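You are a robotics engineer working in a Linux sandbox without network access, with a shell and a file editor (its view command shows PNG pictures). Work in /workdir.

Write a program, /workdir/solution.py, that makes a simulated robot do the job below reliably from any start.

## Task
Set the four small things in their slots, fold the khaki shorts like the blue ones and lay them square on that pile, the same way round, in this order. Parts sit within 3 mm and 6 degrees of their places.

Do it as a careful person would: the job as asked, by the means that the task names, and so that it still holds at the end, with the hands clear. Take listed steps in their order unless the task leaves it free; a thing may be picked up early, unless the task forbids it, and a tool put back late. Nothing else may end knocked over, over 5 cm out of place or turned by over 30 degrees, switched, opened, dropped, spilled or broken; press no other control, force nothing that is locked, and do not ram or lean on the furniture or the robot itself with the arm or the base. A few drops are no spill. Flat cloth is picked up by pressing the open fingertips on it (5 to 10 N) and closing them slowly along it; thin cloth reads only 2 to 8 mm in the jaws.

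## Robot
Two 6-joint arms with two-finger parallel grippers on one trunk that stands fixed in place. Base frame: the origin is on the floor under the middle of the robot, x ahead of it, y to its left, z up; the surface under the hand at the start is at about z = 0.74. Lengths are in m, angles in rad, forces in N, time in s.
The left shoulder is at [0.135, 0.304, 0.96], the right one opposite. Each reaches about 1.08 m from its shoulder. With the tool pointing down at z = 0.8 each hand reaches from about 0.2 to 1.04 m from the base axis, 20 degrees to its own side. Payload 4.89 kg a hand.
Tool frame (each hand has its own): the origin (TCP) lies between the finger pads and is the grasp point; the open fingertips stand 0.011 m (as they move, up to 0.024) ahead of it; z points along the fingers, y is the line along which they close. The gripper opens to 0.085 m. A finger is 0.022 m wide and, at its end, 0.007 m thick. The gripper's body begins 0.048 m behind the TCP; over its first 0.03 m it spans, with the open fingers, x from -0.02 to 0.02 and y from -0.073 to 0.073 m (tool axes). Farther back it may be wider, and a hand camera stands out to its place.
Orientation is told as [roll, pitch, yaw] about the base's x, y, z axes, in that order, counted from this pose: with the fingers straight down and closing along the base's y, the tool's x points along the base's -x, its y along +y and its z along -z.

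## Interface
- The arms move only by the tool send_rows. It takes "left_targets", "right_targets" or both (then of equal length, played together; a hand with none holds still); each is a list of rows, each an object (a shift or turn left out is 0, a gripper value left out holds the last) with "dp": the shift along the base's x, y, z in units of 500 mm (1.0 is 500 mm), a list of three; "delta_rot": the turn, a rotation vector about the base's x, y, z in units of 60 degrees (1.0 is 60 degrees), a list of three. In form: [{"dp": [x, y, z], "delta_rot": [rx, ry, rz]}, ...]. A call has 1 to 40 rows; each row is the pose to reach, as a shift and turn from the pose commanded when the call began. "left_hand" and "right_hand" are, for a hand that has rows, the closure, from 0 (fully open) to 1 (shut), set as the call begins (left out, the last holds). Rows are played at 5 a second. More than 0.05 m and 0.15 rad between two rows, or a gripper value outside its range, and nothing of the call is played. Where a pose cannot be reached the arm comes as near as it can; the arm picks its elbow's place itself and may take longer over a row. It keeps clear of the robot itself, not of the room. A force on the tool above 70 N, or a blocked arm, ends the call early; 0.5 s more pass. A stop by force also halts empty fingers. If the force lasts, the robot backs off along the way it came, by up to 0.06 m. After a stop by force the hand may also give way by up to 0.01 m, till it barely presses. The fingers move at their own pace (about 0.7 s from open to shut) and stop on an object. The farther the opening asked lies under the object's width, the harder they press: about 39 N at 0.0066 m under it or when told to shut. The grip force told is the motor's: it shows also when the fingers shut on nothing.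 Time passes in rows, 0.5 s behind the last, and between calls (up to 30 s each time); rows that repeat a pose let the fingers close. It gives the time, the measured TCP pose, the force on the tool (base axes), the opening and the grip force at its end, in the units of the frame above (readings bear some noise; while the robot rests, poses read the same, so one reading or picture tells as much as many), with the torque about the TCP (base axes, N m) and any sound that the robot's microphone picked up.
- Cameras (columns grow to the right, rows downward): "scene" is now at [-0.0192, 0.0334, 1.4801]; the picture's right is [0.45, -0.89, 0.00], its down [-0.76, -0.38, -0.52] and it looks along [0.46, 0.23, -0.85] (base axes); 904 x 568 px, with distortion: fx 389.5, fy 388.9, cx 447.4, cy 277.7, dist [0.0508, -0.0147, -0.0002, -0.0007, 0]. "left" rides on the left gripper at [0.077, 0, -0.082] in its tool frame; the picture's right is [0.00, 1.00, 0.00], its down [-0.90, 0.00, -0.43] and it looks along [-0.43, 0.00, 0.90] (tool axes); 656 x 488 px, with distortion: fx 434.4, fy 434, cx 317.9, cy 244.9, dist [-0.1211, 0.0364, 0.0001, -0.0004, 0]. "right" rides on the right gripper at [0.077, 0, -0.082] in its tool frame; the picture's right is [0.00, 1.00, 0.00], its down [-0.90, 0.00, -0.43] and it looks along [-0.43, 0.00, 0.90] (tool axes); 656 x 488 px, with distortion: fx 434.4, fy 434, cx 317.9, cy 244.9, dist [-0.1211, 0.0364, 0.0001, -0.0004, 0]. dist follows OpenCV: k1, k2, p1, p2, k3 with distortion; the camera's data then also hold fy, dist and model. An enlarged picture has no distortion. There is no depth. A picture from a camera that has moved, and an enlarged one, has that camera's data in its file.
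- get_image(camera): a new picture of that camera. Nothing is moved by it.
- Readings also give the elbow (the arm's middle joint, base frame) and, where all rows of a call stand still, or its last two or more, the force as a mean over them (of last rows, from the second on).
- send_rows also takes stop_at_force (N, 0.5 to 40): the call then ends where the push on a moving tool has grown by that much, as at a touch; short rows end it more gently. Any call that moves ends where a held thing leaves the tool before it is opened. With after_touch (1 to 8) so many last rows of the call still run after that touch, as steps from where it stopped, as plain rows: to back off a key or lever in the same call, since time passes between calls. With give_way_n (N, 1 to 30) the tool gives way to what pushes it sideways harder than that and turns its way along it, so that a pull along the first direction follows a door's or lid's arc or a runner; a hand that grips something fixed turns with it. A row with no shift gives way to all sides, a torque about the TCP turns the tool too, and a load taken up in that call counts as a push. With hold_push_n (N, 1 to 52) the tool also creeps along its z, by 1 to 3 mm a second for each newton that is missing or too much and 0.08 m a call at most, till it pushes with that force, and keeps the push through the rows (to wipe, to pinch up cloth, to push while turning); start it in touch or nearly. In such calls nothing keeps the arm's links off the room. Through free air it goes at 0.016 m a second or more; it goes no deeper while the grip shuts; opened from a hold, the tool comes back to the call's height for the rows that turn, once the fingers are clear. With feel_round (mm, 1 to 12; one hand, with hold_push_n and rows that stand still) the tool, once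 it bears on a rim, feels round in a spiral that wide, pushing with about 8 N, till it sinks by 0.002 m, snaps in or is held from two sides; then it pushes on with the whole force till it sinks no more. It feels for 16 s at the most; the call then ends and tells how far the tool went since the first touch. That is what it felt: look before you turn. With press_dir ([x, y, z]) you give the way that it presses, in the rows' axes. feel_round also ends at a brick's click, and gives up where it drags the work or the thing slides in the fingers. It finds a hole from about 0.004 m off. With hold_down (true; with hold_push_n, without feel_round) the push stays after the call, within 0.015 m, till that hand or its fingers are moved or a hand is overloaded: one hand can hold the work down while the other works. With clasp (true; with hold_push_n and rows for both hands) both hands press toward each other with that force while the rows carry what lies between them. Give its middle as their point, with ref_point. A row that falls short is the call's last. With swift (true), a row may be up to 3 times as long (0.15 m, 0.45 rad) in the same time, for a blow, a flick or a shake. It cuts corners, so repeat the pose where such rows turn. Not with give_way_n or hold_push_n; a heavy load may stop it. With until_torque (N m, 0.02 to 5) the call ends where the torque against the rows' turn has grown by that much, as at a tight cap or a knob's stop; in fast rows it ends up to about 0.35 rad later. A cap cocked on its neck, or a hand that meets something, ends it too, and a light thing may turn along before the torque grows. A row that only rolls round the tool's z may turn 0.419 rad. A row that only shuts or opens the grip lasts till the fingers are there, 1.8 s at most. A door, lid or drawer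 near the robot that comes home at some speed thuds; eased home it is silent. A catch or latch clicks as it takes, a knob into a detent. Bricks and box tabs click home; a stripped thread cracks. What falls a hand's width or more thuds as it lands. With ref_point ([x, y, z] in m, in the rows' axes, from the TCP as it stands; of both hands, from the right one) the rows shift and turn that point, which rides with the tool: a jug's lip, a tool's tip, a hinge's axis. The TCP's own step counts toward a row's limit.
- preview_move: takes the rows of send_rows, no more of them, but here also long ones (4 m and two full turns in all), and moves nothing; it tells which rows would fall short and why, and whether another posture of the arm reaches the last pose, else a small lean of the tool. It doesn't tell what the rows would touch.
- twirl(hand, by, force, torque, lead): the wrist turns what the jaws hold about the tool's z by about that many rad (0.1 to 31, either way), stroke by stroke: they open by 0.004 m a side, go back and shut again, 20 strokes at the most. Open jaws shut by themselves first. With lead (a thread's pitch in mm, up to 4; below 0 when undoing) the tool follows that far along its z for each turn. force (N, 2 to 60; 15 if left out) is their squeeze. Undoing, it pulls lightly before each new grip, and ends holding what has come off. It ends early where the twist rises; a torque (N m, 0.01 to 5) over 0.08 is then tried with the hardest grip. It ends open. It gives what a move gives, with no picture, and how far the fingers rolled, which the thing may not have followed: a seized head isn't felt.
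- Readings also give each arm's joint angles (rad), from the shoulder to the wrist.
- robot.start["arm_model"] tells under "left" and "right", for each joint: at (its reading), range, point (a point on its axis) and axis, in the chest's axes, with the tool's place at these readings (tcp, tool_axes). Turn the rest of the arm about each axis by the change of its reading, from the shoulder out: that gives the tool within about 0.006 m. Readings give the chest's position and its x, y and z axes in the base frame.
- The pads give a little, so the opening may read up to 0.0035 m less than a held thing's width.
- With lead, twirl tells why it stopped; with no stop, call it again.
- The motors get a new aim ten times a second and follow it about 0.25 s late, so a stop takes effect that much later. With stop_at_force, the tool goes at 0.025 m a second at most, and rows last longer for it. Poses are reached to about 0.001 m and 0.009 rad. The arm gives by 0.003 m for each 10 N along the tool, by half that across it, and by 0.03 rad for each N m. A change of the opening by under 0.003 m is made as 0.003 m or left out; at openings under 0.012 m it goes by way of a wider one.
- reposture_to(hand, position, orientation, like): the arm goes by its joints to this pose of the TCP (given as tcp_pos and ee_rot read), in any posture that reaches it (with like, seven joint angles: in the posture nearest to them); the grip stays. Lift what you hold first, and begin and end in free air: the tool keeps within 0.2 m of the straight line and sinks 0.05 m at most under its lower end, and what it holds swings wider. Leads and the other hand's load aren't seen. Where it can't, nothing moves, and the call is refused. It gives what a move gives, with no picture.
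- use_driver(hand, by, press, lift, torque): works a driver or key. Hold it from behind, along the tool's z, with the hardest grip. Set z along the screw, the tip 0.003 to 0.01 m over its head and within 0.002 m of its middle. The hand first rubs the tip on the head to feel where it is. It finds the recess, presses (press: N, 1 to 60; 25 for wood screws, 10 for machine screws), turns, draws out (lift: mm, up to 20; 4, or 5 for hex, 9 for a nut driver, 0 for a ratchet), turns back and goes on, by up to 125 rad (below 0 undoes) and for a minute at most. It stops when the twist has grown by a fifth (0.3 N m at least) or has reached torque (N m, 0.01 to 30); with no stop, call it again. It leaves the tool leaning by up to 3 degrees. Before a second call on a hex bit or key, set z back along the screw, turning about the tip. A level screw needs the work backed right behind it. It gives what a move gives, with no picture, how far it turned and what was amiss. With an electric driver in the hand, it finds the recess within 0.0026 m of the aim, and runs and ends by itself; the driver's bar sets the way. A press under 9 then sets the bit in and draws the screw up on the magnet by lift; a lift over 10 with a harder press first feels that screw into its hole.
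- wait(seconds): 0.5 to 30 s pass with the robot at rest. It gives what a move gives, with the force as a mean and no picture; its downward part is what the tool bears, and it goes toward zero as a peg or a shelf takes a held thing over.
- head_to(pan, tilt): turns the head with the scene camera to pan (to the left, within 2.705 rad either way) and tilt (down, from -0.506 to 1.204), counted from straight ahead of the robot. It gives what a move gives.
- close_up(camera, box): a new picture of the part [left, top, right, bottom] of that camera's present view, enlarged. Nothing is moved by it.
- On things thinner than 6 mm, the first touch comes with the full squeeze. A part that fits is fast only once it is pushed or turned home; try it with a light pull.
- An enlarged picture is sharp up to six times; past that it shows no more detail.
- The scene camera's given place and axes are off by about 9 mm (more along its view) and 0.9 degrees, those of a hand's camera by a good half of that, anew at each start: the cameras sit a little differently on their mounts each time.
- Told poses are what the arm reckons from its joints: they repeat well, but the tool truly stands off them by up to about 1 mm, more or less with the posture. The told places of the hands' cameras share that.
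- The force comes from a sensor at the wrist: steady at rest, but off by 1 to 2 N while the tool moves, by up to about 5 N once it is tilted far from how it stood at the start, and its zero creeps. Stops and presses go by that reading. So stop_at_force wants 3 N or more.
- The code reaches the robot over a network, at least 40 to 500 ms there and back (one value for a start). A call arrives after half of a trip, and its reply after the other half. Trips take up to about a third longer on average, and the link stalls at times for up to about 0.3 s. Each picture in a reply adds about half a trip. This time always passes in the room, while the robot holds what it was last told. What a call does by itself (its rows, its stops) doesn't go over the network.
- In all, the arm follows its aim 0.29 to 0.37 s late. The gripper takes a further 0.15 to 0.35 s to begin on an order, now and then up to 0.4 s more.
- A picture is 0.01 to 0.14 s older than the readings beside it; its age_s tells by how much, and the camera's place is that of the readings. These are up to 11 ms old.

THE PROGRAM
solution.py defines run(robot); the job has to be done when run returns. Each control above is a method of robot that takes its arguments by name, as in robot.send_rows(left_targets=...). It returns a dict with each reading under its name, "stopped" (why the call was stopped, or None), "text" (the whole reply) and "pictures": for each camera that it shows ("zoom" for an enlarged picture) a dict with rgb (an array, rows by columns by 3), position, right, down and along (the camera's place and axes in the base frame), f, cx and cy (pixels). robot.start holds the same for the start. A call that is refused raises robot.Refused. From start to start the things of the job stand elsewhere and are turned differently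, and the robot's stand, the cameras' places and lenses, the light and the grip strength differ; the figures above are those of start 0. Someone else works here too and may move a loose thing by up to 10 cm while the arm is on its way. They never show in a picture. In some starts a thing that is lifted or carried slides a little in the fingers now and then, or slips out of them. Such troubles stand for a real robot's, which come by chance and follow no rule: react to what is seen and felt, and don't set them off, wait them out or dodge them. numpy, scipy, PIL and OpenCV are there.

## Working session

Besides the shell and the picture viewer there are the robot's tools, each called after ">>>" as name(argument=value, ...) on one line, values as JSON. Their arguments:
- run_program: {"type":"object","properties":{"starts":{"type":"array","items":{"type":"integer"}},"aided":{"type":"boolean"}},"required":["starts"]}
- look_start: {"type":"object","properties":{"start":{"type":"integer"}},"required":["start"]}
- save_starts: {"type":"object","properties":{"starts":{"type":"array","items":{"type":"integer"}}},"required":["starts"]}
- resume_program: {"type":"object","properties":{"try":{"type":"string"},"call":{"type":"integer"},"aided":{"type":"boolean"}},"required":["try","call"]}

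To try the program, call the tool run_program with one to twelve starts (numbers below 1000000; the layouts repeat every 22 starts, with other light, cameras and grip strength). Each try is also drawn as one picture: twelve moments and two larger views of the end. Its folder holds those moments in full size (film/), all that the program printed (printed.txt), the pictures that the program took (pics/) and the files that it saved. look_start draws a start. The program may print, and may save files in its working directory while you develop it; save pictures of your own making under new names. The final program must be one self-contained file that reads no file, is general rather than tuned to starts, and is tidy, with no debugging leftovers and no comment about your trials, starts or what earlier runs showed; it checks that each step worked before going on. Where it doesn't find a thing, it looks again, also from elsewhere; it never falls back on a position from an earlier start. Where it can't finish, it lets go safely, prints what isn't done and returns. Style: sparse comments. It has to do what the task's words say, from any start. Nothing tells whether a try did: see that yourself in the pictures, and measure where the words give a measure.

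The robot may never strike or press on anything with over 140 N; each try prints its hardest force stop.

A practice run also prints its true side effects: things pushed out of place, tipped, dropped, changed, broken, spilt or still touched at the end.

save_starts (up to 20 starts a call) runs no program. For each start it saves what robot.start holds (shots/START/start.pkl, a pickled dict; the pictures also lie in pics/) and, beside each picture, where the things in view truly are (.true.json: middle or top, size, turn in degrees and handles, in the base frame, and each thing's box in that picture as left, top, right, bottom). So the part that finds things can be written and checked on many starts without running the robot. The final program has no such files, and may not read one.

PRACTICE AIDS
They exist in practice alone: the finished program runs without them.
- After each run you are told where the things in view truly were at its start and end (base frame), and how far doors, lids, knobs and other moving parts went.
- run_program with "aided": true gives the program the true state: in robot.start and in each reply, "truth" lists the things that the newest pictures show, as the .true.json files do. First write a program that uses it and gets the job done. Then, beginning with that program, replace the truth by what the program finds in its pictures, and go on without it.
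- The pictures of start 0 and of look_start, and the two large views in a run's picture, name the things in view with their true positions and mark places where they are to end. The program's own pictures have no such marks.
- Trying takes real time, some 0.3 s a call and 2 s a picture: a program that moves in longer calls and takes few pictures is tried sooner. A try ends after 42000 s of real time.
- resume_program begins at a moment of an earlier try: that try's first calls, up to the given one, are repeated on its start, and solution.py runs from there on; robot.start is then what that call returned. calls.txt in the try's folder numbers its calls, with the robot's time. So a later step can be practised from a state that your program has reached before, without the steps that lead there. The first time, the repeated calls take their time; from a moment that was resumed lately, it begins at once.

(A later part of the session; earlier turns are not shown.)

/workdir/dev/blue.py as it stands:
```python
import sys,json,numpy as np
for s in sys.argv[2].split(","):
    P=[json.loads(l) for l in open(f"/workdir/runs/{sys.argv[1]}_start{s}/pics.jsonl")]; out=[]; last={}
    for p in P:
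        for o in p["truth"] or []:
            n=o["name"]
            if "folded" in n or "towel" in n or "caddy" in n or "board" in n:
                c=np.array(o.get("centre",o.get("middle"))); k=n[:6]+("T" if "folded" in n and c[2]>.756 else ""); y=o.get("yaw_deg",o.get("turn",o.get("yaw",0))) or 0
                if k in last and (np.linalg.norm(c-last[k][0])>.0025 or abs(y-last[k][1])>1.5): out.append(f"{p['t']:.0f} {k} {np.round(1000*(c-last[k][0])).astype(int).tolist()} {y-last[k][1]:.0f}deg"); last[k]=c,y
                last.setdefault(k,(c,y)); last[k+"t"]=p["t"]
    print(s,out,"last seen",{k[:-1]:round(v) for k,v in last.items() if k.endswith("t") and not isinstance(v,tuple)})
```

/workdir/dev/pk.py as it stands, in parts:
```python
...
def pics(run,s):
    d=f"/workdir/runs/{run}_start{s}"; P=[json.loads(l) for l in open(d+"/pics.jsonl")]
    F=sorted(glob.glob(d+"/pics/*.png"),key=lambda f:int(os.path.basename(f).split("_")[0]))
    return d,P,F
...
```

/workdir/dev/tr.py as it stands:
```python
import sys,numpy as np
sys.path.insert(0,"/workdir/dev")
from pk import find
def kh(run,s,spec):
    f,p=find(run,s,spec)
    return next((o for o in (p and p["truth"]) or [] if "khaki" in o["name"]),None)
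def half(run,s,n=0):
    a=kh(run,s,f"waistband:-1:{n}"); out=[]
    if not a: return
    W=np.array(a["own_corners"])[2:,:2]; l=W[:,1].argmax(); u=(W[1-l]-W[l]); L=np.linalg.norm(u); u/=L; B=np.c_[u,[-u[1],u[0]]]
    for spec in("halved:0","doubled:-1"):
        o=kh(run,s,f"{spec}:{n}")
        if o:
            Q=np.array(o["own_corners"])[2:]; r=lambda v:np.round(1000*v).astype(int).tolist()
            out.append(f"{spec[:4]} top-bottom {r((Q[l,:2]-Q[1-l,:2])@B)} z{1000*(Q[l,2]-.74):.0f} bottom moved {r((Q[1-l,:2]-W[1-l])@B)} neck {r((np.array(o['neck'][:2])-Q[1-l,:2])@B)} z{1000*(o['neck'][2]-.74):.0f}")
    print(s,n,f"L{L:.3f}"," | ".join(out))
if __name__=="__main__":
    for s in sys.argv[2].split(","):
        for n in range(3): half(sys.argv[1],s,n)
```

>>> run_program(starts=[180,169,188,170,166,190,172,156,183,173,177,179], aided=true)

```text
start 180: the program ran to its end; ended at 508 s after 305 calls; force stops 0; side effects: none; picture: runs/029_start180/film.png
truly, at the start (base frame, m): sorting magnet middle [0.652, 0.243, 0.758], turned -126.0 degrees; yellow chalk middle [0.624, 0.159, 0.749], turned 99.0 degrees; insulating tape middle [0.683, 0.085, 0.761], turned -90.0 degrees; rubbing stone middle [0.753, 0.25, 0.759], turned 154.0 degrees; khaki work shorts middle [0.789, -0.128, 0.775], its own corners (two of the hem, then the upper outer ends) [[0.78, -0.177, 0.741], [0.901, -0.158, 0.741], [0.899, -0.049, 0.744], [0.749, -0.039, 0.743]], the middle of its top edge [0.859, -0.1, 0.741], 18% lying open; small board middle [0.795, 0.13, 0.746], turned -90.0 degrees; slotted caddy middle [0.873, 0.13, 0.759], turned -90.0 degrees
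truly, at the end (base frame, m): sorting magnet middle [0.841, 0.186, 0.77], turned 90.0 degrees; yellow chalk middle [0.841, 0.085, 0.769], turned 90.0 degrees; insulating tape middle [0.898, 0.181, 0.769], turned -65.0 degrees; rubbing stone middle [0.898, 0.085, 0.77], turned 90.0 degrees; khaki work shorts middle [0.756, -0.147, 0.75], its own corners (two of the hem, then the upper outer ends) [[0.836, -0.27, 0.748], [0.822, -0.291, 0.729], [0.914, -0.197, 0.742], [0.896, -0.213, 0.752]], the middle of its top edge [0.901, -0.036, 0.764], 30% lying open
cap

start 169: the program ran to its end; ended at 440 s after 238 calls; force stops 0; side effects: shorts is still touched; picture: runs/029_start169/film.png
truly, at the start (base frame, m): sorting magnet middle [0.755, 0.127, 0.762], turned -84.0 degrees; yellow chalk middle [0.809, 0.13, 0.761], turned -98.0 degrees; insulating tape middle [0.709, 0.031, 0.761], turned -36.0 degrees; rubbing stone middle [0.667, 0.145, 0.752], turned -85.0 degrees; khaki work shorts middle [0.798, -0.177, 0.775], its own corners (two of the hem, then the upper outer ends) [[0.783, -0.225, 0.741], [0.905, -0.221, 0.741], [0.917, -0.113, 0.744], [0.77, -0.084, 0.743]], the middle of its top edge [0.871, -0.158, 0.741], 17% lying open; small board middle [0.845, 0.08, 0.746], turned -90.0 degrees; slotted caddy middle [0.923, 0.08, 0.759], turned -90.0 degrees
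truly, at the end (base frame, m): sorting magnet middle [0.891, 0.136, 0.77], turned -90.0 degrees; yellow chalk middle [0.892, 0.036, 0.769], turned -91.0 degrees; insulating tape middle [0.948, 0.131, 0.769], turned -29.0 degrees; rubbing stone middle [0.948, 0.036, 0.77], turned -90.0 degrees; khaki work shorts middle [0.751, -0.039, 1.414], its own corners (two of the hem, then the upper outer ends) [[0.798, 0.03, 1.358], [0.852, -0.135, 1.124], [0.745, -0.081, 1.248], [0.701, 0.043, 1.497]], the middle of its top edge [0.703, -0.114, 1.422], 12% lying open
cap

start 188: the program ran to its end; ended at 401 s after 245 calls; force stops 0; side effects: shorts is still touched; picture: runs/029_start188/film.png
truly, at the start (base frame, m): sorting magnet middle [0.796, -0.01, 0.762], turned -12.0 degrees; yellow chalk middle [0.826, 0.063, 0.761], turned 72.0 degrees; insulating tape middle [0.712, 0.004, 0.761], turned -136.0 degrees; rubbing stone middle [0.705, 0.133, 0.762], turned 133.0 degrees; khaki work shorts middle [0.782, -0.186, 0.775], its own corners (two of the hem, then the upper outer ends) [[0.768, -0.234, 0.741], [0.89, -0.225, 0.741], [0.898, -0.117, 0.744], [0.749, -0.094, 0.743]], the middle of its top edge [0.853, -0.164, 0.741], 17% lying open; small board middle [0.845, 0.08, 0.746], turned -90.0 degrees; slotted caddy middle [0.923, 0.08, 0.759], turned -90.0 degrees
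truly, at the end (base frame, m): sorting magnet middle [0.892, 0.135, 0.77], turned 90.0 degrees; yellow chalk middle [0.891, 0.035, 0.769], turned 90.0 degrees; insulating tape middle [0.948, 0.13, 0.769], turned -105.0 degrees; rubbing stone middle [0.949, 0.035, 0.77], turned 90.0 degrees; khaki work shorts middle [0.73, -0.018, 1.272], its own corners (two of the hem, then the upper outer ends) [[0.77, 0.009, 0.997], [0.748, 0.012, 1.63], [0.768, -0.108, 1.233], [0.666, -0.02, 1.073]], the middle of its top edge [0.623, -0.032, 1.135], 11% lying open; small board middle [0.845, 0.08, 0.746], turned -90.0 degrees; slotted caddy middle [0.923, 0.08, 0.759], turned -90.0 degrees
cap

start 170: the program ran to its end; ended at 407 s after 250 calls; force stops 0; side effects: shorts is still touched; picture: runs/029_start170/film.png
truly, at the start (base frame, m): sorting magnet middle [0.64, 0.038, 0.762], turned -47.0 degrees; yellow chalk middle [0.616, 0.214, 0.749], turned 21.0 degrees; insulating tape middle [0.646, 0.115, 0.761], turned 69.0 degrees; rubbing stone middle [0.707, 0.215, 0.752], turned -5.0 degrees; khaki work shorts middle [0.698, -0.192, 0.775], its own corners (two of the hem, then the upper outer ends) [[0.688, -0.241, 0.741], [0.809, -0.222, 0.741], [0.807, -0.113, 0.744], [0.658, -0.103, 0.743]], the middle of its top edge [0.767, -0.164, 0.741], 18% lying open; small board middle [0.745, 0.08, 0.746], turned -90.0 degrees
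truly, at the end (base frame, m): sorting magnet middle [0.791, 0.136, 0.77], turned -90.0 degrees; yellow chalk middle [0.792, 0.036, 0.769], turned 90.0 degrees; insulating tape middle [0.849, 0.131, 0.769], turned 87.0 degrees; rubbing stone middle [0.849, 0.036, 0.77], turned 90.0 degrees; khaki work shorts middle [0.652, -0.014, 1.379], its own corners (two of the hem, then the upper outer ends) [[0.673, 0.072, 1.282], [0.668, -0.002, 1.097], [0.548, -0.028, 1.304], [0.601, -0.01, 1.544]], the middle of its top edge [0.578, 0.01, 1.481], 13% lying open; small board middle [0.745, 0.08, 0.746], turned -90.0 degrees; slotted caddy middle [0.823, 0.08, 0.759], turned -90.0 degrees
cap

start 166: the program ran to its end; ended at 400 s after 220 calls; force stops 0; side effects: none; picture: runs/029_start166/film.png
truly, at the start (base frame, m): sorting magnet middle [0.796, -0.01, 0.762], turned -12.0 degrees; yellow chalk middle [0.826, 0.063, 0.761], turned 72.0 degrees; insulating tape middle [0.712, 0.004, 0.761], turned -136.0 degrees; rubbing stone middle [0.705, 0.133, 0.762], turned 133.0 degrees; khaki work shorts middle [0.782, -0.186, 0.775], its own corners (two of the hem, then the upper outer ends) [[0.768, -0.234, 0.741], [0.89, -0.225, 0.741], [0.898, -0.117, 0.744], [0.749, -0.094, 0.743]], the middle of its top edge [0.853, -0.164, 0.741], 17% lying open
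truly, at the end (base frame, m): sorting magnet middle [0.89, 0.134, 0.77], turned 90.0 degrees; yellow chalk middle [0.891, 0.034, 0.769], turned 90.0 degrees; insulating tape middle [0.948, 0.13, 0.769], turned -106.0 degrees; rubbing stone middle [0.948, 0.035, 0.77], turned 90.0 degrees; khaki work shorts middle [0.951, 0.951, 0.781], its own corners (two of the hem, then the upper outer ends) [[1.009, 0.774, 0.786], [1.0, 0.787, 0.801], [1.102, 0.901, 0.773], [1.08, 0.878, 0.796]], the middle of its top edge [1.096, 1.06, 0.796], 30% lying open

start 190: the program ran to its end; ended at 374 s after 249 calls; force stops 0; side effects: none; picture: runs/029_start190/film.png
truly, at the start (base frame, m): sorting magnet middle [0.447, 0.353, 0.757], turned -14.0 degrees; yellow chalk middle [0.393, 0.252, 0.761], turned 15.0 degrees; insulating tape middle [0.444, 0.134, 0.761], turned -164.0 degrees; rubbing stone middle [0.361, 0.353, 0.759], turned -137.0 degrees; khaki work shorts middle [0.459, 0.704, 0.775], its own corners (two of the hem, then the upper outer ends) [[0.507, 0.69, 0.741], [0.5, 0.811, 0.741], [0.391, 0.82, 0.744], [0.367, 0.672, 0.743]], the middle of its top edge [0.438, 0.776, 0.741], 17% lying open; slotted caddy middle [0.573, 0.23, 0.759], turned -90.0 degrees; small board middle [0.495, 0.23, 0.746], turned -90.0 degrees
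truly, at the end (base frame, m): sorting magnet middle [0.541, 0.284, 0.77], turned -90.0 degrees; yellow chalk middle [0.541, 0.184, 0.769], turned -90.0 degrees; insulating tape middle [0.598, 0.279, 0.769], turned -145.0 degrees; rubbing stone middle [0.598, 0.184, 0.77], turned 90.0 degrees

start 172: the program ran to its end; ended at 353 s after 216 calls; force stops 0; side effects: none; picture: runs/029_start172/film.png
truly, at the start (base frame, m): sorting magnet middle [0.48, 0.025, 0.762], turned -84.0 degrees; yellow chalk middle [0.327, 0.138, 0.749], turned -90.0 degrees; insulating tape middle [0.341, 0.034, 0.758], turned 1.0 degrees; rubbing stone middle [0.406, 0.139, 0.762], turned 169.0 degrees; khaki work shorts middle [0.459, 0.604, 0.775], its own corners (two of the hem, then the upper outer ends) [[0.507, 0.59, 0.741], [0.5, 0.711, 0.741], [0.391, 0.72, 0.744], [0.367, 0.572, 0.743]], the middle of its top edge [0.438, 0.676, 0.741], 17% lying open; small board middle [0.495, 0.13, 0.746], turned -90.0 degrees; slotted caddy middle [0.573, 0.13, 0.759], turned -90.0 degrees
truly, at the end (base frame, m): sorting magnet middle [0.541, 0.186, 0.77], turned -90.0 degrees; yellow chalk middle [0.541, 0.086, 0.769], turned -90.0 degrees; insulating tape middle [0.598, 0.181, 0.769], turned 118.0 degrees; rubbing stone middle [0.598, 0.086, 0.77], turned 90.0 degrees; khaki work shorts middle [0.535, 1.014, 0.782], its own corners (two of the hem, then the upper outer ends) [[0.605, 0.856, 0.784], [0.592, 0.848, 0.784], [0.683, 0.947, 0.775], [0.658, 0.949, 0.802]], the middle of its top edge [0.682, 1.122, 0.793], 30% lying open

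start 156: the program ran to its end; ended at 369 s after 260 calls; force stops 0; side effects: none; picture: runs/029_start156/film.png
truly, at the start (base frame, m): sorting magnet middle [0.358, 0.008, 0.758], turned 102.0 degrees; yellow chalk middle [0.337, 0.255, 0.757], turned 130.0 degrees; insulating tape middle [0.25, 0.029, 0.759], turned 82.0 degrees; rubbing stone middle [0.291, 0.135, 0.762], turned -146.0 degrees; khaki work shorts middle [0.359, 0.604, 0.775], its own corners (two of the hem, then the upper outer ends) [[0.407, 0.59, 0.741], [0.4, 0.711, 0.741], [0.291, 0.72, 0.744], [0.267, 0.572, 0.743]], the middle of its top edge [0.338, 0.676, 0.741], 17% lying open; slotted caddy middle [0.473, 0.13, 0.759], turned -90.0 degrees; small board middle [0.395, 0.13, 0.746], turned -90.0 degrees
truly, at the end (base frame, m): sorting magnet middle [0.441, 0.185, 0.77], turned 90.0 degrees; yellow chalk middle [0.442, 0.085, 0.769], turned 90.0 degrees; insulating tape middle [0.498, 0.181, 0.769], turned -151.0 degrees; rubbing stone middle [0.498, 0.085, 0.77], turned 90.0 degrees

start 183: the program ran to its end; ended at 314 s after 203 calls; force stops 0; side effects: none; picture: runs/029_start183/film.png
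truly, at the start (base frame, m): sorting magnet middle [0.326, 0.054, 0.762], turned 11.0 degrees; yellow chalk middle [0.428, 0.104, 0.761], turned -73.0 degrees; insulating tape middle [0.322, -0.014, 0.761], turned -107.0 degrees; rubbing stone middle [0.309, 0.162, 0.762], turned -3.0 degrees; khaki work shorts middle [0.409, 0.554, 0.775], its own corners (two of the hem, then the upper outer ends) [[0.457, 0.54, 0.741], [0.45, 0.661, 0.741], [0.341, 0.67, 0.744], [0.317, 0.522, 0.743]], the middle of its top edge [0.388, 0.626, 0.741], 17% lying open; slotted caddy middle [0.523, 0.08, 0.759], turned -90.0 degrees; small board middle [0.445, 0.08, 0.746], turned -90.0 degrees
truly, at the end (base frame, m): sorting magnet middle [0.491, 0.134, 0.77], turned 90.0 degrees; yellow chalk middle [0.491, 0.035, 0.769], turned -90.0 degrees; insulating tape middle [0.548, 0.13, 0.769], turned -101.0 degrees; rubbing stone middle [0.548, 0.035, 0.77], turned -90.0 degrees; khaki work shorts middle [0.522, 0.953, 0.781], its own corners (two of the hem, then the upper outer ends) [[0.588, 0.774, 0.775], [0.613, 0.797, 0.78], [0.673, 0.91, 0.776], [0.657, 0.923, 0.795]], the middle of its top edge [0.66, 1.101, 0.788], 31% lying open

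start 173: the program ran to its end; ended at 440 s after 243 calls; force stops 0; side effects: none; picture: runs/029_start173/film.png
truly, at the start (base frame, m): sorting magnet middle [0.409, 0.02, 0.762], turned -78.0 degrees; yellow chalk middle [0.405, 0.184, 0.761], turned -21.0 degrees; insulating tape middle [0.359, 0.108, 0.761], turned 62.0 degrees; rubbing stone middle [0.315, 0.2, 0.76], turned 52.0 degrees; khaki work shorts middle [0.381, -0.189, 0.775], its own corners (two of the hem, then the upper outer ends) [[0.373, -0.238, 0.741], [0.493, -0.216, 0.741], [0.49, -0.108, 0.744], [0.34, -0.1, 0.743]], the middle of its top edge [0.451, -0.159, 0.741], 18% lying open; slotted caddy middle [0.523, 0.08, 0.759], turned -90.0 degrees; small board middle [0.445, 0.08, 0.746], turned -90.0 degrees
truly, at the end (base frame, m): sorting magnet middle [0.491, 0.134, 0.77], turned -90.0 degrees; yellow chalk middle [0.492, 0.034, 0.769], turned -90.0 degrees; insulating tape middle [0.548, 0.129, 0.769], turned 61.0 degrees; rubbing stone middle [0.548, 0.035, 0.77], turned -90.0 degrees; khaki work shorts middle [0.776, 0.484, 0.748], its own corners (two of the hem, then the upper outer ends) [[0.926, 0.757, 0.759], [0.994, 0.212, 0.743], [0.543, 0.319, 0.752], [0.581, 0.679, 0.751]], the middle of its top edge [0.562, 0.503, 0.747], 73% lying open; slotted caddy middle [0.523, 0.08, 0.759], turned -90.0 degrees; small board middle [0.445, 0.08, 0.746], turned -90.0 degrees; folded work shorts middle [0.513, 0.937, 0.748], turned -102.0 degrees
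cap

start 177: the program ran to its end; ended at 400 s after 202 calls; force stops 0; side effects: none; picture: runs/029_start177/film.png
truly, at the start (base frame, m): sorting magnet middle [0.459, -0.03, 0.762], turned -78.0 degrees; yellow chalk middle [0.512, 0.161, 0.749], turned -175.0 degrees; insulating tape middle [0.387, -0.066, 0.761], turned 30.0 degrees; rubbing stone middle [0.396, 0.067, 0.762], turned 42.0 degrees; khaki work shorts middle [0.459, 0.504, 0.775], its own corners (two of the hem, then the upper outer ends) [[0.507, 0.49, 0.741], [0.499, 0.611, 0.741], [0.391, 0.621, 0.744], [0.367, 0.472, 0.743]], the middle of its top edge [0.437, 0.576, 0.741], 17% lying open; slotted caddy middle [0.573, 0.03, 0.759], turned -90.0 degrees; small board middle [0.495, 0.03, 0.746], turned -90.0 degrees
truly, at the end (base frame, m): sorting magnet middle [0.541, 0.086, 0.77], turned -90.0 degrees; yellow chalk middle [0.541, -0.014, 0.769], turned -90.0 degrees; insulating tape middle [0.598, 0.081, 0.769], turned 53.0 degrees; rubbing stone middle [0.598, -0.014, 0.77], turned -90.0 degrees; khaki work shorts middle [0.589, 0.912, 0.782], its own corners (two of the hem, then the upper outer ends) [[0.695, 0.763, 0.783], [0.696, 0.786, 0.791], [0.747, 0.884, 0.771], [0.728, 0.879, 0.797]], the middle of its top edge [0.702, 1.049, 0.795], 30% lying open

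start 179: the program ran to its end; ended at 414 s after 220 calls; force stops 0; side effects: none; picture: runs/029_start179/film.png
truly, at the start (base frame, m): sorting magnet middle [0.41, 0.152, 0.762], turned 125.0 degrees; yellow chalk middle [0.422, 0.277, 0.761], turned 52.0 degrees; insulating tape middle [0.325, 0.076, 0.761], turned -66.0 degrees; rubbing stone middle [0.322, 0.254, 0.762], turned 99.0 degrees; khaki work shorts middle [0.409, 0.654, 0.775], its own corners (two of the hem, then the upper outer ends) [[0.457, 0.64, 0.741], [0.45, 0.761, 0.741], [0.341, 0.77, 0.744], [0.317, 0.622, 0.743]], the middle of its top edge [0.388, 0.726, 0.741], 17% lying open; slotted caddy middle [0.523, 0.18, 0.759], turned -90.0 degrees; small board middle [0.445, 0.18, 0.746], turned -90.0 degrees
truly, at the end (base frame, m): sorting magnet middle [0.491, 0.235, 0.77], turned 90.0 degrees; yellow chalk middle [0.49, 0.134, 0.769], turned -90.0 degrees; insulating tape middle [0.548, 0.23, 0.769], turned -19.0 degrees; rubbing stone middle [0.547, 0.134, 0.77], turned 90.0 degrees
```

```bash
cd /workdir; for s in 180 169 188 170 166 190 172 156 183 173 177 179; do echo "== $s"; sed -n '/\] done/,$p' runs/029_start$s/log.txt | grep -h "\] done\|TROUBLE\|END\|STOPPED\|\] pack \[\|edges\|\] face\|\] spread" | sed 's/| L.*//; s/|[0-9]*\]/]/; s/{.*}//' | cut -c1-150; done; cd dev; python3 hang.py 029; python3 blue.py 029 169,188,170,166,190,172,156,183,173,177,179 | cut -c1-90 | sed 's/last seen.*//'
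```

```text
== 180
[235.6] done  
[332.4] spread 0.5823 0.125 -0.1017 0.4317 
[381.7] spread 0.6027 0.175 -0.1908 0.4008 
[411.6] spread 0.6309 0.4 -0.045 0.4034 
[430.8] face True 0.0098 
== 169
[167.4] done  
[238.3] spread 0.6469 0.38 -0.0017 0.4259 
[259.6] face True 0.0107 
[337.0] pack [0.8211, -0.2218, -0.0976] 0.005 [0.0196, -0.0505] 0.012 -0.0209 0.0 True 
[409.6] pack [0.9196, 0.9328, -0.4317] 0.0046 [0.0168, 0.0018] 0.0103 -0.0185 0.0 False 
[409.6] edges [0.0261, 0.001, -0.0011, 0.0068] [-0.0195, -0.0022, -0.1129] [0.0168, 0.0018] [0.0, 0.0] 
[409.6] TROUBLE the shorts don't lie square on the pile 
== 188
[128.3] done  
[192.3] spread 0.5968 0.305 0.1659 0.3429 
[220.6] spread 0.6209 0.37 -0.0065 0.417 
[239.5] face True 0.0083 
[314.1] pack [0.8248, -0.191, -0.2079] 0.0066 [0.0142, 0.0038] 0.0224 -0.0248 0.1919 True 
[314.1] TROUBLE the fold came out untidy 
[321.3] STOPPED out of reach 
== 170
[129.7] done  
[209.0] spread 0.6405 0.41 -0.0111 0.4143 
[227.2] face True 0.0114 
[303.3] pack [0.7179, -0.23, -0.0099] 0.0023 [0.0048, -0.0702] 0.0082 -0.011 0.0 True 
[364.2] pack [0.7946, 0.9276, -0.2667] 0.0039 [0.0013, 0.0172] 0.0116 -0.0148 0.0004 False 
[364.2] edges [0.0329, 0.0262, -0.016, 0.0043] [-0.0247, -0.0063, -0.1371] [0.0013, 0.0172] [0.0015, 0.0044] 
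[364.2] TROUBLE the shorts don't lie square on the pile 
== 166
[135.0] done  
[205.7] spread 0.632 0.41 -0.0064 0.4226 
[224.8] face True 0.0109 
[301.1] pack [0.8247, -0.2261, -0.1081] 0.0028 [0.0088, -0.052] 0.0075 -0.0088 0.0 True 
[369.2] pack [0.9625, 0.9276, -0.1397] 0.0036 [0.0039, -0.0038] 0.0052 -0.0116 0.0 True 
[369.2] edges [0.0058, -0.0027, -0.0038, 0.0001] [-0.0064, -0.0052, -0.0141] [0.0039, -0.0038] [0.0, 0.0] 
[375.6] END None 
== 190
[145.6] done  
[204.1] spread 0.6354 0.42 -0.015 0.4419 
[222.2] face True 0.0101 
[292.6] pack [0.6381, -0.0884, -0.048] 0.0017 [0.0064, -0.0768] 0.0046 -0.0109 0.0056 False 
[352.6] pack [0.5026, 1.1178, -0.145] 0.0048 [0.0019, 0.0165] 0.0144 -0.0144 0.0 False 
[352.6] edges [0.0197, 0.0064, -0.0113, 0.0119] [-0.016, 0.0031, -0.0627] [0.0019, 0.0165] [0.0, 0.0] 
[357.0] END None 
== 172
[147.8] done  
[209.3] spread 0.6435 0.38 -0.041 0.4178 
[228.3] face True 0.0113 
[300.1] pack [0.8251, 0.2541, -0.8671] 0.0055 [0.0131, -0.0178] 0.007 -0.0286 0.0008 True 
[326.6] pack [0.5525, 0.991, -0.1148] 0.0037 [0.0088, -0.0081] 0.0057 -0.0142 0.0 True 
[326.6] edges [0.0008, -0.0045, 0.0086, -0.0045] [0.0046, -0.0095, 0.0052] [0.0088, -0.0081] [0.0, 0.0] 
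[332.2] END None 
== 156
[152.7] done  
[208.2] spread 0.6211 0.395 -0.0797 0.4397 
[229.8] spread 0.6435 0.43 -0.0015 0.4226 
[249.6] face True 0.0114 
[320.2] pack [0.692, 0.2918, -0.8247] 0.0041 [0.0161, 0.0079] 0.013 -0.0241 0.0 True 
[345.7] pack [0.453, 1.0034, -0.0155] 0.0049 [0.0171, 0.0118] 0.0116 -0.0207 0.0076 True 
[345.7] edges [0.0111, 0.0014, 0.0087, 0.0138] [-0.001, 0.0002, 0.029] [0.0171, 0.0118] [0.0, 0.0] 
[350.9] END None 
== 183
[113.5] done  
[173.5] spread 0.6439 0.415 0.0038 0.4205 
[192.2] face True 0.0127 
[261.4] pack [0.7494, 0.2455, -0.7831] 0.0033 [0.0084, -0.0029] 0.0052 -0.0129 0.0 True 
[288.9] pack [0.5391, 0.9332, 0.049] 0.0023 [0.0024, 0.0121] 0.0131 -0.01 0.0 True 
[288.9] edges [0.0059, 0.0071, -0.003, 0.0057] [-0.0031, 0.0, 0.0072] [0.0024, 0.0121] [0.0, 0.0] 
[294.9] END None 
== 173
[154.8] done  
[225.5] spread 0.6415 0.395 -0.0239 0.4333 
[246.1] face True 0.0121 
[326.3] pack [0.7585, 0.252, -0.7974] 0.0053 [0.0078, -0.0203] 0.0043 -0.0244 0.0 True 
[357.1] pack [0.5005, 0.9268, -0.2672] 0.0062 [-0.0004, -0.0232] 0.0028 -0.0264 0.0 True 
[357.1] edges [-0.0487, 0.0261, 0.0567, -0.0421] [-0.0175, -0.0039, -0.0776] [-0.0004, -0.0232] [-0.0673, 0.0458] 
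[357.1] TROUBLE the shorts don't lie square on the pile 
[422.4] spread 0.5879 0.32 -0.0615 0.4632 
== 177
[153.5] done  
[230.5] spread 0.6448 0.38 -0.0034 0.4192 
[251.4] face True 0.0124 
[334.0] pack [0.8085, 0.2027, -0.8502] 0.0048 [0.0087, -0.023] 0.0049 -0.0253 0.0 True 
[366.3] pack [0.6108, 0.8937, 0.1435] 0.0037 [0.0093, -0.0087] 0.0073 -0.0134 0.0 True 
[366.3] edges [0.0016, -0.0171, 0.014, 0.0048] [0.0146, 0.0041, 0.0715] [0.0093, -0.0087] [0.0, 0.0] 
[372.8] END None 
== 179
[177.9] done  
[248.8] spread 0.635 0.4 -0.0611 0.4485 
[269.8] face True 0.0109 
[350.1] pack [0.7845, 0.2553, -0.8239] 0.006 [0.0053, -0.0224] 0.0048 -0.029 0.0031 True 
[381.9] pack [0.579, 1.0456, -0.0483] 0.0047 [0.0008, -0.0073] 0.004 -0.0146 0.0001 False 
[381.9] edges [0.0128, -0.0013, -0.0079, 0.0018] [-0.0082, -0.0074, -0.0569] [0.0008, -0.0073] [0.0012, 0.0006] 
[388.6] END None 
029 156   hang [[-9,-270,25],[28,-240,37]]        legs [[168,-312],[199,-280]]  K [7,-5]    yaw -0.04 size [16,8] post [17. 12. 12.]
029 166 F hang [[53,-180,53],[-5,-158,22]]        legs [[188,-280],[199,-237]]  K [28,8]    yaw -0.11 size [9,-52] post [ 4. -4.  5.]
029 169 F hang [[8,-162,28],[63,-178,68]]         legs [[193,-254],[175,-283]]  K [23,11]   yaw -0.10 size [20,-50] post [17.  2. 10.]
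029 170 F hang [[-4,-242,22],[59,-208,44]]        legs [[191,-286],[196,-297]]  K [4,-10]   yaw -0.01 size [5,-70] post [ 1. 17. 12.]
029 172   hang [[29,-241,42],[-16,-218,19]]       legs [[196,-271],[208,-254]]  K [20,21]   yaw -0.08 size [13,-18] post [ 9. -8.  6.]
029 173   hang [[-13,-250,30],[30,-237,33]]       legs [[187,-273],[216,-254]]  K [9,10]    yaw -0.01 size [8,-20] post [ -0. -23.   3.]
029 177   hang [[-13,-226,20],[35,-219,39]]       legs [[205,-268],[207,-252]]  K [19,17]   yaw -0.07 size [9,-23] post [ 9. -9.  7.]
029 179   hang [[-26,-237,18],[27,-242,35]]       legs [[205,-267],[211,-256]]  K [12,10]   yaw -0.04 size [5,-22] post [ 1. -7.  4.]
029 183   hang [[-11,-275,31],[24,-254,32]]       legs [[183,-296],[209,-283]]  K [4,-2]    yaw 0.00 size [8,-3] post [ 2. 12. 13.]
029 188 F hang [[12,-10,33],[83,-145,55]]         legs [[225,-82],[198,-249]]   K [45,53]   yaw -0.21 size [14,4] post [nan nan nan]
029 190 F hang [[-12,-266,19],[29,-257,35]]       legs [[177,-259],[184,-279]]  K [10,2]    yaw -0.05 size [6,-77] post [ 2. 16. 14.]
169 [] 
188 [] 
170 ['359 foldedT [-4, 4, 0] 1deg'] 
166 [] 
190 [] 
172 [] 
156 [] 
183 [] 
173 ['350 foldedT [-65, 53, 0] 9deg'] 
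177 [] 
179 [] 
```

```bash
cd /workdir/dev; python3 pk.py 029 4 400 'pile,pack:-1:0,drawn:0,pack:-1:1' 173,170,169; grep -h "\] drawn" ../runs/02[789]_start*/log.txt | sed 's/.*| L \(\[[^]]*\]\) \(\[[^]]*\]\).*/\2/' | tr '\n' ' '; grep -h "\] drawn" ../runs/029_start173/log.txt | cut -c1-140; python3 - <<'E'
import json,glob
for d in sorted(glob.glob('/workdir/runs/02[789]_start*/pics.jsonl')):
    for l in open(d):
        o=[x for x in json.loads(l)["truth"] or [] if "folded" in x["name"]]
        if len(o)==2:
            o.sort(key=lambda x:-x["middle"][2] if "middle" in x else -x["centre"][2]); k="middle" if "middle" in o[0] else "centre"
            t=[v for v in o[0] if "turn" in v or "yaw" in v][0]
            print(d[14:26],[round(1000*(a-b)) for a,b in zip(o[0][k][:2],o[1][k][:2])],o[0][t],o[1][t],end=" | "); break
E
```

```text
[2.1, -0.6, 0.5] [2.7, -1.0, 0.7] [3.3, -0.8, 0.1] [2.2, -0.7, 0.4] [2.6, -3.6, 1.9] [1.7, -1.5, 1.2] [1.2, -2.1, 1.5] [0.8, -2.2, 4.9] [2.2, -1.7, 1.4] [2.2, -3.9, 4.5] [2.7, -2.8, -0.7] [0.7, -2.4, 0.3] [0.9, -2.1, 0.5] [1.2, -2.1, -0.7] [2.2, -0.7, 1.1] [5.2, -1.4, -0.7] [1.4, -2.2, -0.6] [0.9, -1.6, 2.7] [2.4, -0.6, -0.6] [2.6, -1.9, 3.2] [3.7, -3.1, -0.3] [3.9, -1.1, 2.5] [1.3, -2.0, 2.6] [1.5, -1.8, 0.1] [2.7, -1.1, 1.8] [1.7, -3.7, 3.7] [1.3, -2.2, 5.6] [1.5, -1.0, -1.3] [2.6, -3.5, 2.5] [1.5, -1.2, 2.3] [1.2, -0.7, 0.6] [3.8, -2.5, 3.4] [1.9, -2.0, 0.8] [1.4, -2.6, 1.8] [350.3|5680] drawn [0.4314, 1.0763] -0.0089 | L [0.425, 1.088, 0.808] [1.5, -1.2, 2.3] 0.0073 R [0.419, -0.6, 1.13] [0.0, 0.1, 0.6] 0.0851 
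027_start154 [7, 0] -86.0 -89.0 | 027_start155 [7, -2] -84.0 -87.0 | 027_start156 [8, 0] -91.0 -94.0 | 027_start157 [8, 2] -88.0 -91.0 | 027_start164 [8, 0] -87.0 -90.0 | 027_start165 [8, 2] -90.0 -92.0 | 027_start169 [-2, -13] -107.0 -110.0 | 027_start174 [7, -2] -84.0 -86.0 | 027_start180 [2, -10] -103.0 -106.0 | 027_start182 [8, -5] -95.0 -97.0 | 027_start190 [9, -3] -93.0 -96.0 | 027_start197 [7, -3] -82.0 -85.0 | 028_start156 [8, 0] -91.0 -94.0 | 028_start161 [7, 1] -86.0 -89.0 | 028_start163 [9, 2] -90.0 -92.0 | 028_start169 [-2, -13] -107.0 -110.0 | 028_start170 [7, -7] -96.0 -99.0 | 028_start172 [8, -7] -95.0 -98.0 | 028_start173 [4, -9] -100.0 -102.0 | 028_start182 [8, -5] -95.0 -97.0 | 028_start188 [7, -7] -96.0 -99.0 | 028_start190 [9, -3] -93.0 -96.0 | 028_start197 [7, -3] -82.0 -85.0 | 029_start156 [8, 0] -91.0 -94.0 | 029_start166 [7, -7] -96.0 -99.0 | 029_start169 [-2, -13] -107.0 -110.0 | 029_start170 [7, -7] -96.0 -99.0 | 029_start172 [8, -7] -95.0 -98.0 | 029_start173 [4, -9] -100.0 -102.0 | 029_start177 [7, -1] -84.0 -87.0 | 029_start179 [8, 2] -88.0 -91.0 | 029_start180 [2, -10] -103.0 -106.0 | 029_start183 [7, 1] -86.0 -89.0 | 029_start188 [7, -7] -96.0 -99.0 | 029_start190 [9, -3] -93.0 -96.0 | 
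```

View /workdir/pics/m.png

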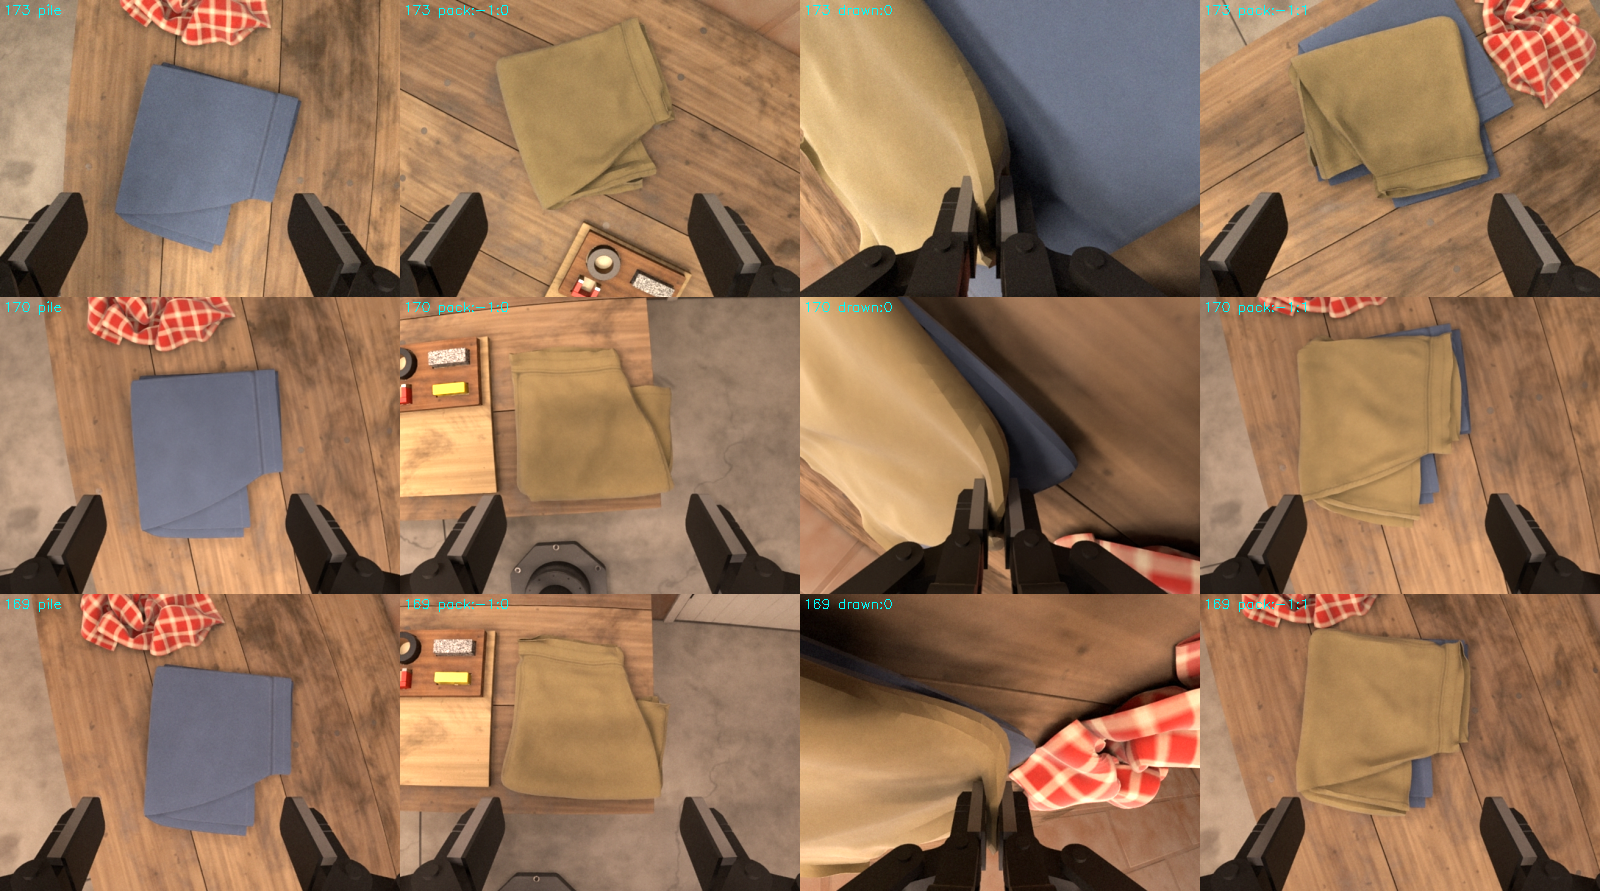

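```bash
cd /workdir; wc -l src/*.py; sed -n 1,140p src/f_shorts.py
```

```text
  235 src/a_core.py
   79 src/b_vision.py
  180 src/c_partsee.py
  253 src/d_parts.py
  148 src/e_clothsee.py
  574 src/f_shorts.py
   38 src/m_dev1.py
   20 src/m_final.py
   57 src/m_ghost.py
    4 src/m_none.py
   10 src/m_parts.py
   27 src/m_prev.py
   24 src/m_tow.py
   20 src/z_dev.py
 1669 total


# ---------------------------------------------------------------- the shorts

# heading of the folded shorts' diagonal toward the corner where the crease meets the centre fold
DIAGONAL = 2.31
# least and greatest distance behind that corner of the point about which they swing when drawn
TRAIL = np.array([0.1, 0.18])
# the waistband's way (ahead of the crease, height, tilt) while the legs are laid down
LEGS = [(0.33, 0.55), (0.05, 0.375), (-0.04, 0.315, -0.15), (-0.11, 0.26, -0.3)]
# the hanging waistband's turn and slant
SKEW, SAG = 0.19, 0.2
# what the folded shorts' crease reads in the jaws at least, with all its layers
THICK = 0.005
# seconds after which no new attempt is begun
PATIENCE = 760


def level(h, p, roll=0.0, tilt=1.57):
    """A pose with the fingers pointing forward and inward."""
    return np.array(p, float), aim(-0.7 * SIDE[h], tilt, SIDE[h] * roll)


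def beside(h):
    return level(h, [0.52, 0.26 * SIDE[h], 1.08], 0, 1.3)


def tip_at(h, p, R):
    """A pose that puts the shut fingers' tips at a point, leaned as far as the arm needs."""
    return nearest(h, p - 0.024 * leaned(h, p, R)[:, 2], R, 0.812)


def across(v):
    return np.array([-v[1], v[0]])


def tow(start, first, goal, last):
    """A way, within the left arm's reach, for a corner that draws a sheet behind it like a trailer, and the sheet's headings.

    It has to suit a limp sheet and a stiff one alike, so it turns early and ends nearly straight."""
    def way(p):
        courses, step = np.interp(np.linspace(0, 1, 24), np.linspace(0, 1, 7), p[1:]), p[0] / 24
        headings = [np.full(2, first)]
        for course in courses:
            headings.append(headings[-1] + step * np.sin(course - headings[-1]) / TRAIL)
        return start + step * np.cumsum(np.c_[np.cos(courses), np.sin(courses)], 0), np.array(headings[1:]), courses

    def misfit(p):
        places, headings, courses = way(p)
        hitch, far = courses - headings.mean(1), np.linalg.norm(places - SHOULDER["left"][:2], axis=1)
        return np.r_[200 * (places[-1] - goal), 15 * (headings[-1] - last), np.linspace(0.6, 1.5, 24) * hitch, np.diff(p[1:]), 6 * np.maximum(abs(hitch) - 0.6, 0), 300 * np.maximum(far - 1.08, 0)]
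    guess = np.r_[1.05 * np.linalg.norm(goal - start), heading(goal - start) + np.linspace(-0.4, 0.4, 7)]
    places, headings, _ = way(least_squares(misfit, guess, max_nfev=100).x)
    return np.vstack([start, places]), np.r_[first, headings.mean(1)]


class Shorts:
    """Opens the heap out in the air, halves it on the bench, folds it by laying it down and draws it onto the pile."""

    def __init__(self, bot, kit):
        self.bot, self.kit = bot, kit
        self.middle = kit.world([-0.078, 0], BOARD)[:2]
        self.front = kit.world([kit.edge, 0], 0)[0]
        self.board = np.array([kit.world([x, y], z) for x in (-0.233, 0.077) for y in (-0.12, 0.12) for z in (TABLE, RIM + 0.01)])
        self.top = np.array([np.clip(self.front + 0.07, 0.62, 0.73), 0, 1.64])
        self.pile = self.rolls = self.apart = None
        self.drop = 0.435
        self.last = self.middle + [0, 0.45]
        self.begun = bot.state["clock"]
        self.front_up = True

    # -- looking

    def overhead(self, h, xy, height, swivels=(0, 1.3, -1.3, 2.4, -2.4), shift=0.0):
        """A picture from straight above a place; a shift moves the place away from the fingers in it."""
        b = self.bot
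        now, azimuth = posture(h, *b.pose[h])[2], heading(xy - SHOULDER[h][:2])
        poses = [eye(h, at(xy + shift * rot2(azimuth + swivel)[:, 0], TABLE), height, swivel, 0) for swivel in swivels]
        cost = lambda pose: np.arccos(min(1, -(pose[1] @ LENS_AXES[:, 2])[2])) + 0.07 * abs(posture(h, *pose)[2] - now) + (not reaches(h, *pose))
        b.go(h, min(poses, key=cost), grip=0.085, **FAST)
        return b.look(h)

    def off_board(self, xy):
        return box_distance(xy - self.middle, np.array([0.145, 0.11]))

    def cloth(self, view, low=TABLE + 0.003, high=TABLE + 0.012):
        return Patch(view, biggest(khaki(view, self.board)), low, high)

    def find_pile(self):
        for offset in ((0.05, 0.88), (0.05, 0.5), (0.1, 1.25), (0.4, 0.85), (0.05, 0.1)):
            xy = self.middle + offset
            for _ in range(3):
                view = self.overhead("left", xy, 0.5)
                patch = Patch(view, biggest(blue(view)), TABLE + 0.004, PILE_TOP)
                if patch.area < 0.01:
                    break
                place, error = patch.fit(np.arange(8) * np.pi / 4)
                trace(self.bot, "pile", place, error, patch.area, patch.whole)  # dev
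                if error < 0.009 and abs(patch.area - 0.068) < 0.012 and np.linalg.norm(patch.middle - xy) < 0.12:
                    self.pile = np.array([*place[:2], heading(rot2(place[2])[:, 0])])
                    return
                xy = patch.middle
        raise Trouble("the blue pile wasn't found")

    def find(self):
        for xy in [self.last] + [self.middle + offset for offset in ((-0.05, -0.28), (0, 0.45), (0.05, 0.88), (0.1, 0), (0.4, 0.45))]:
            for _ in range(3):
                patch = self.cloth(self.overhead("left", xy, 0.48), TABLE + 0.003, TABLE + 0.03)
                if patch.area < 0.008:
                    break
                if np.linalg.norm(patch.middle - xy) < 0.1:
                    return patch
                xy = patch.middle
        raise Trouble("the khaki shorts weren't found")

    # -- gripping

    def holds(self, h, least=0.0008):
        return least < self.bot.width(h) < 0.02

    def check(self, *hands):
        if not all(map(self.holds, hands)):
            raise Trouble("the cloth isn't in the fingers")

    def bring(self, *stops, **options):
        """A move of hands that hold the cloth."""
        stopped = self.bot.move(*stops, **options)
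        if stopped:
            raise Trouble(stopped)
        self.check(*stops[0].keys() - {"rows"})

    def glide(self, stop):
        """Carries the hanging cloth without setting it swinging."""
        self.bring(stop, rows=19, rest=4, ease=True, step=0.06, swing=0.18)

    def pinch(self, h, xy, R, width, z=TABLE, least=0.0):
        """Pinches cloth off the bench; a pinch that reads under the least thickness is taken once more, wider."""
        b = self.bot
        p = at(xy, z) - fingertip(width) * R[:, 2]
        b.go(h, (p + 0.07 * UP, R), (p + 0.03 * UP, R), grip=width, rest=1, **FAST)
```

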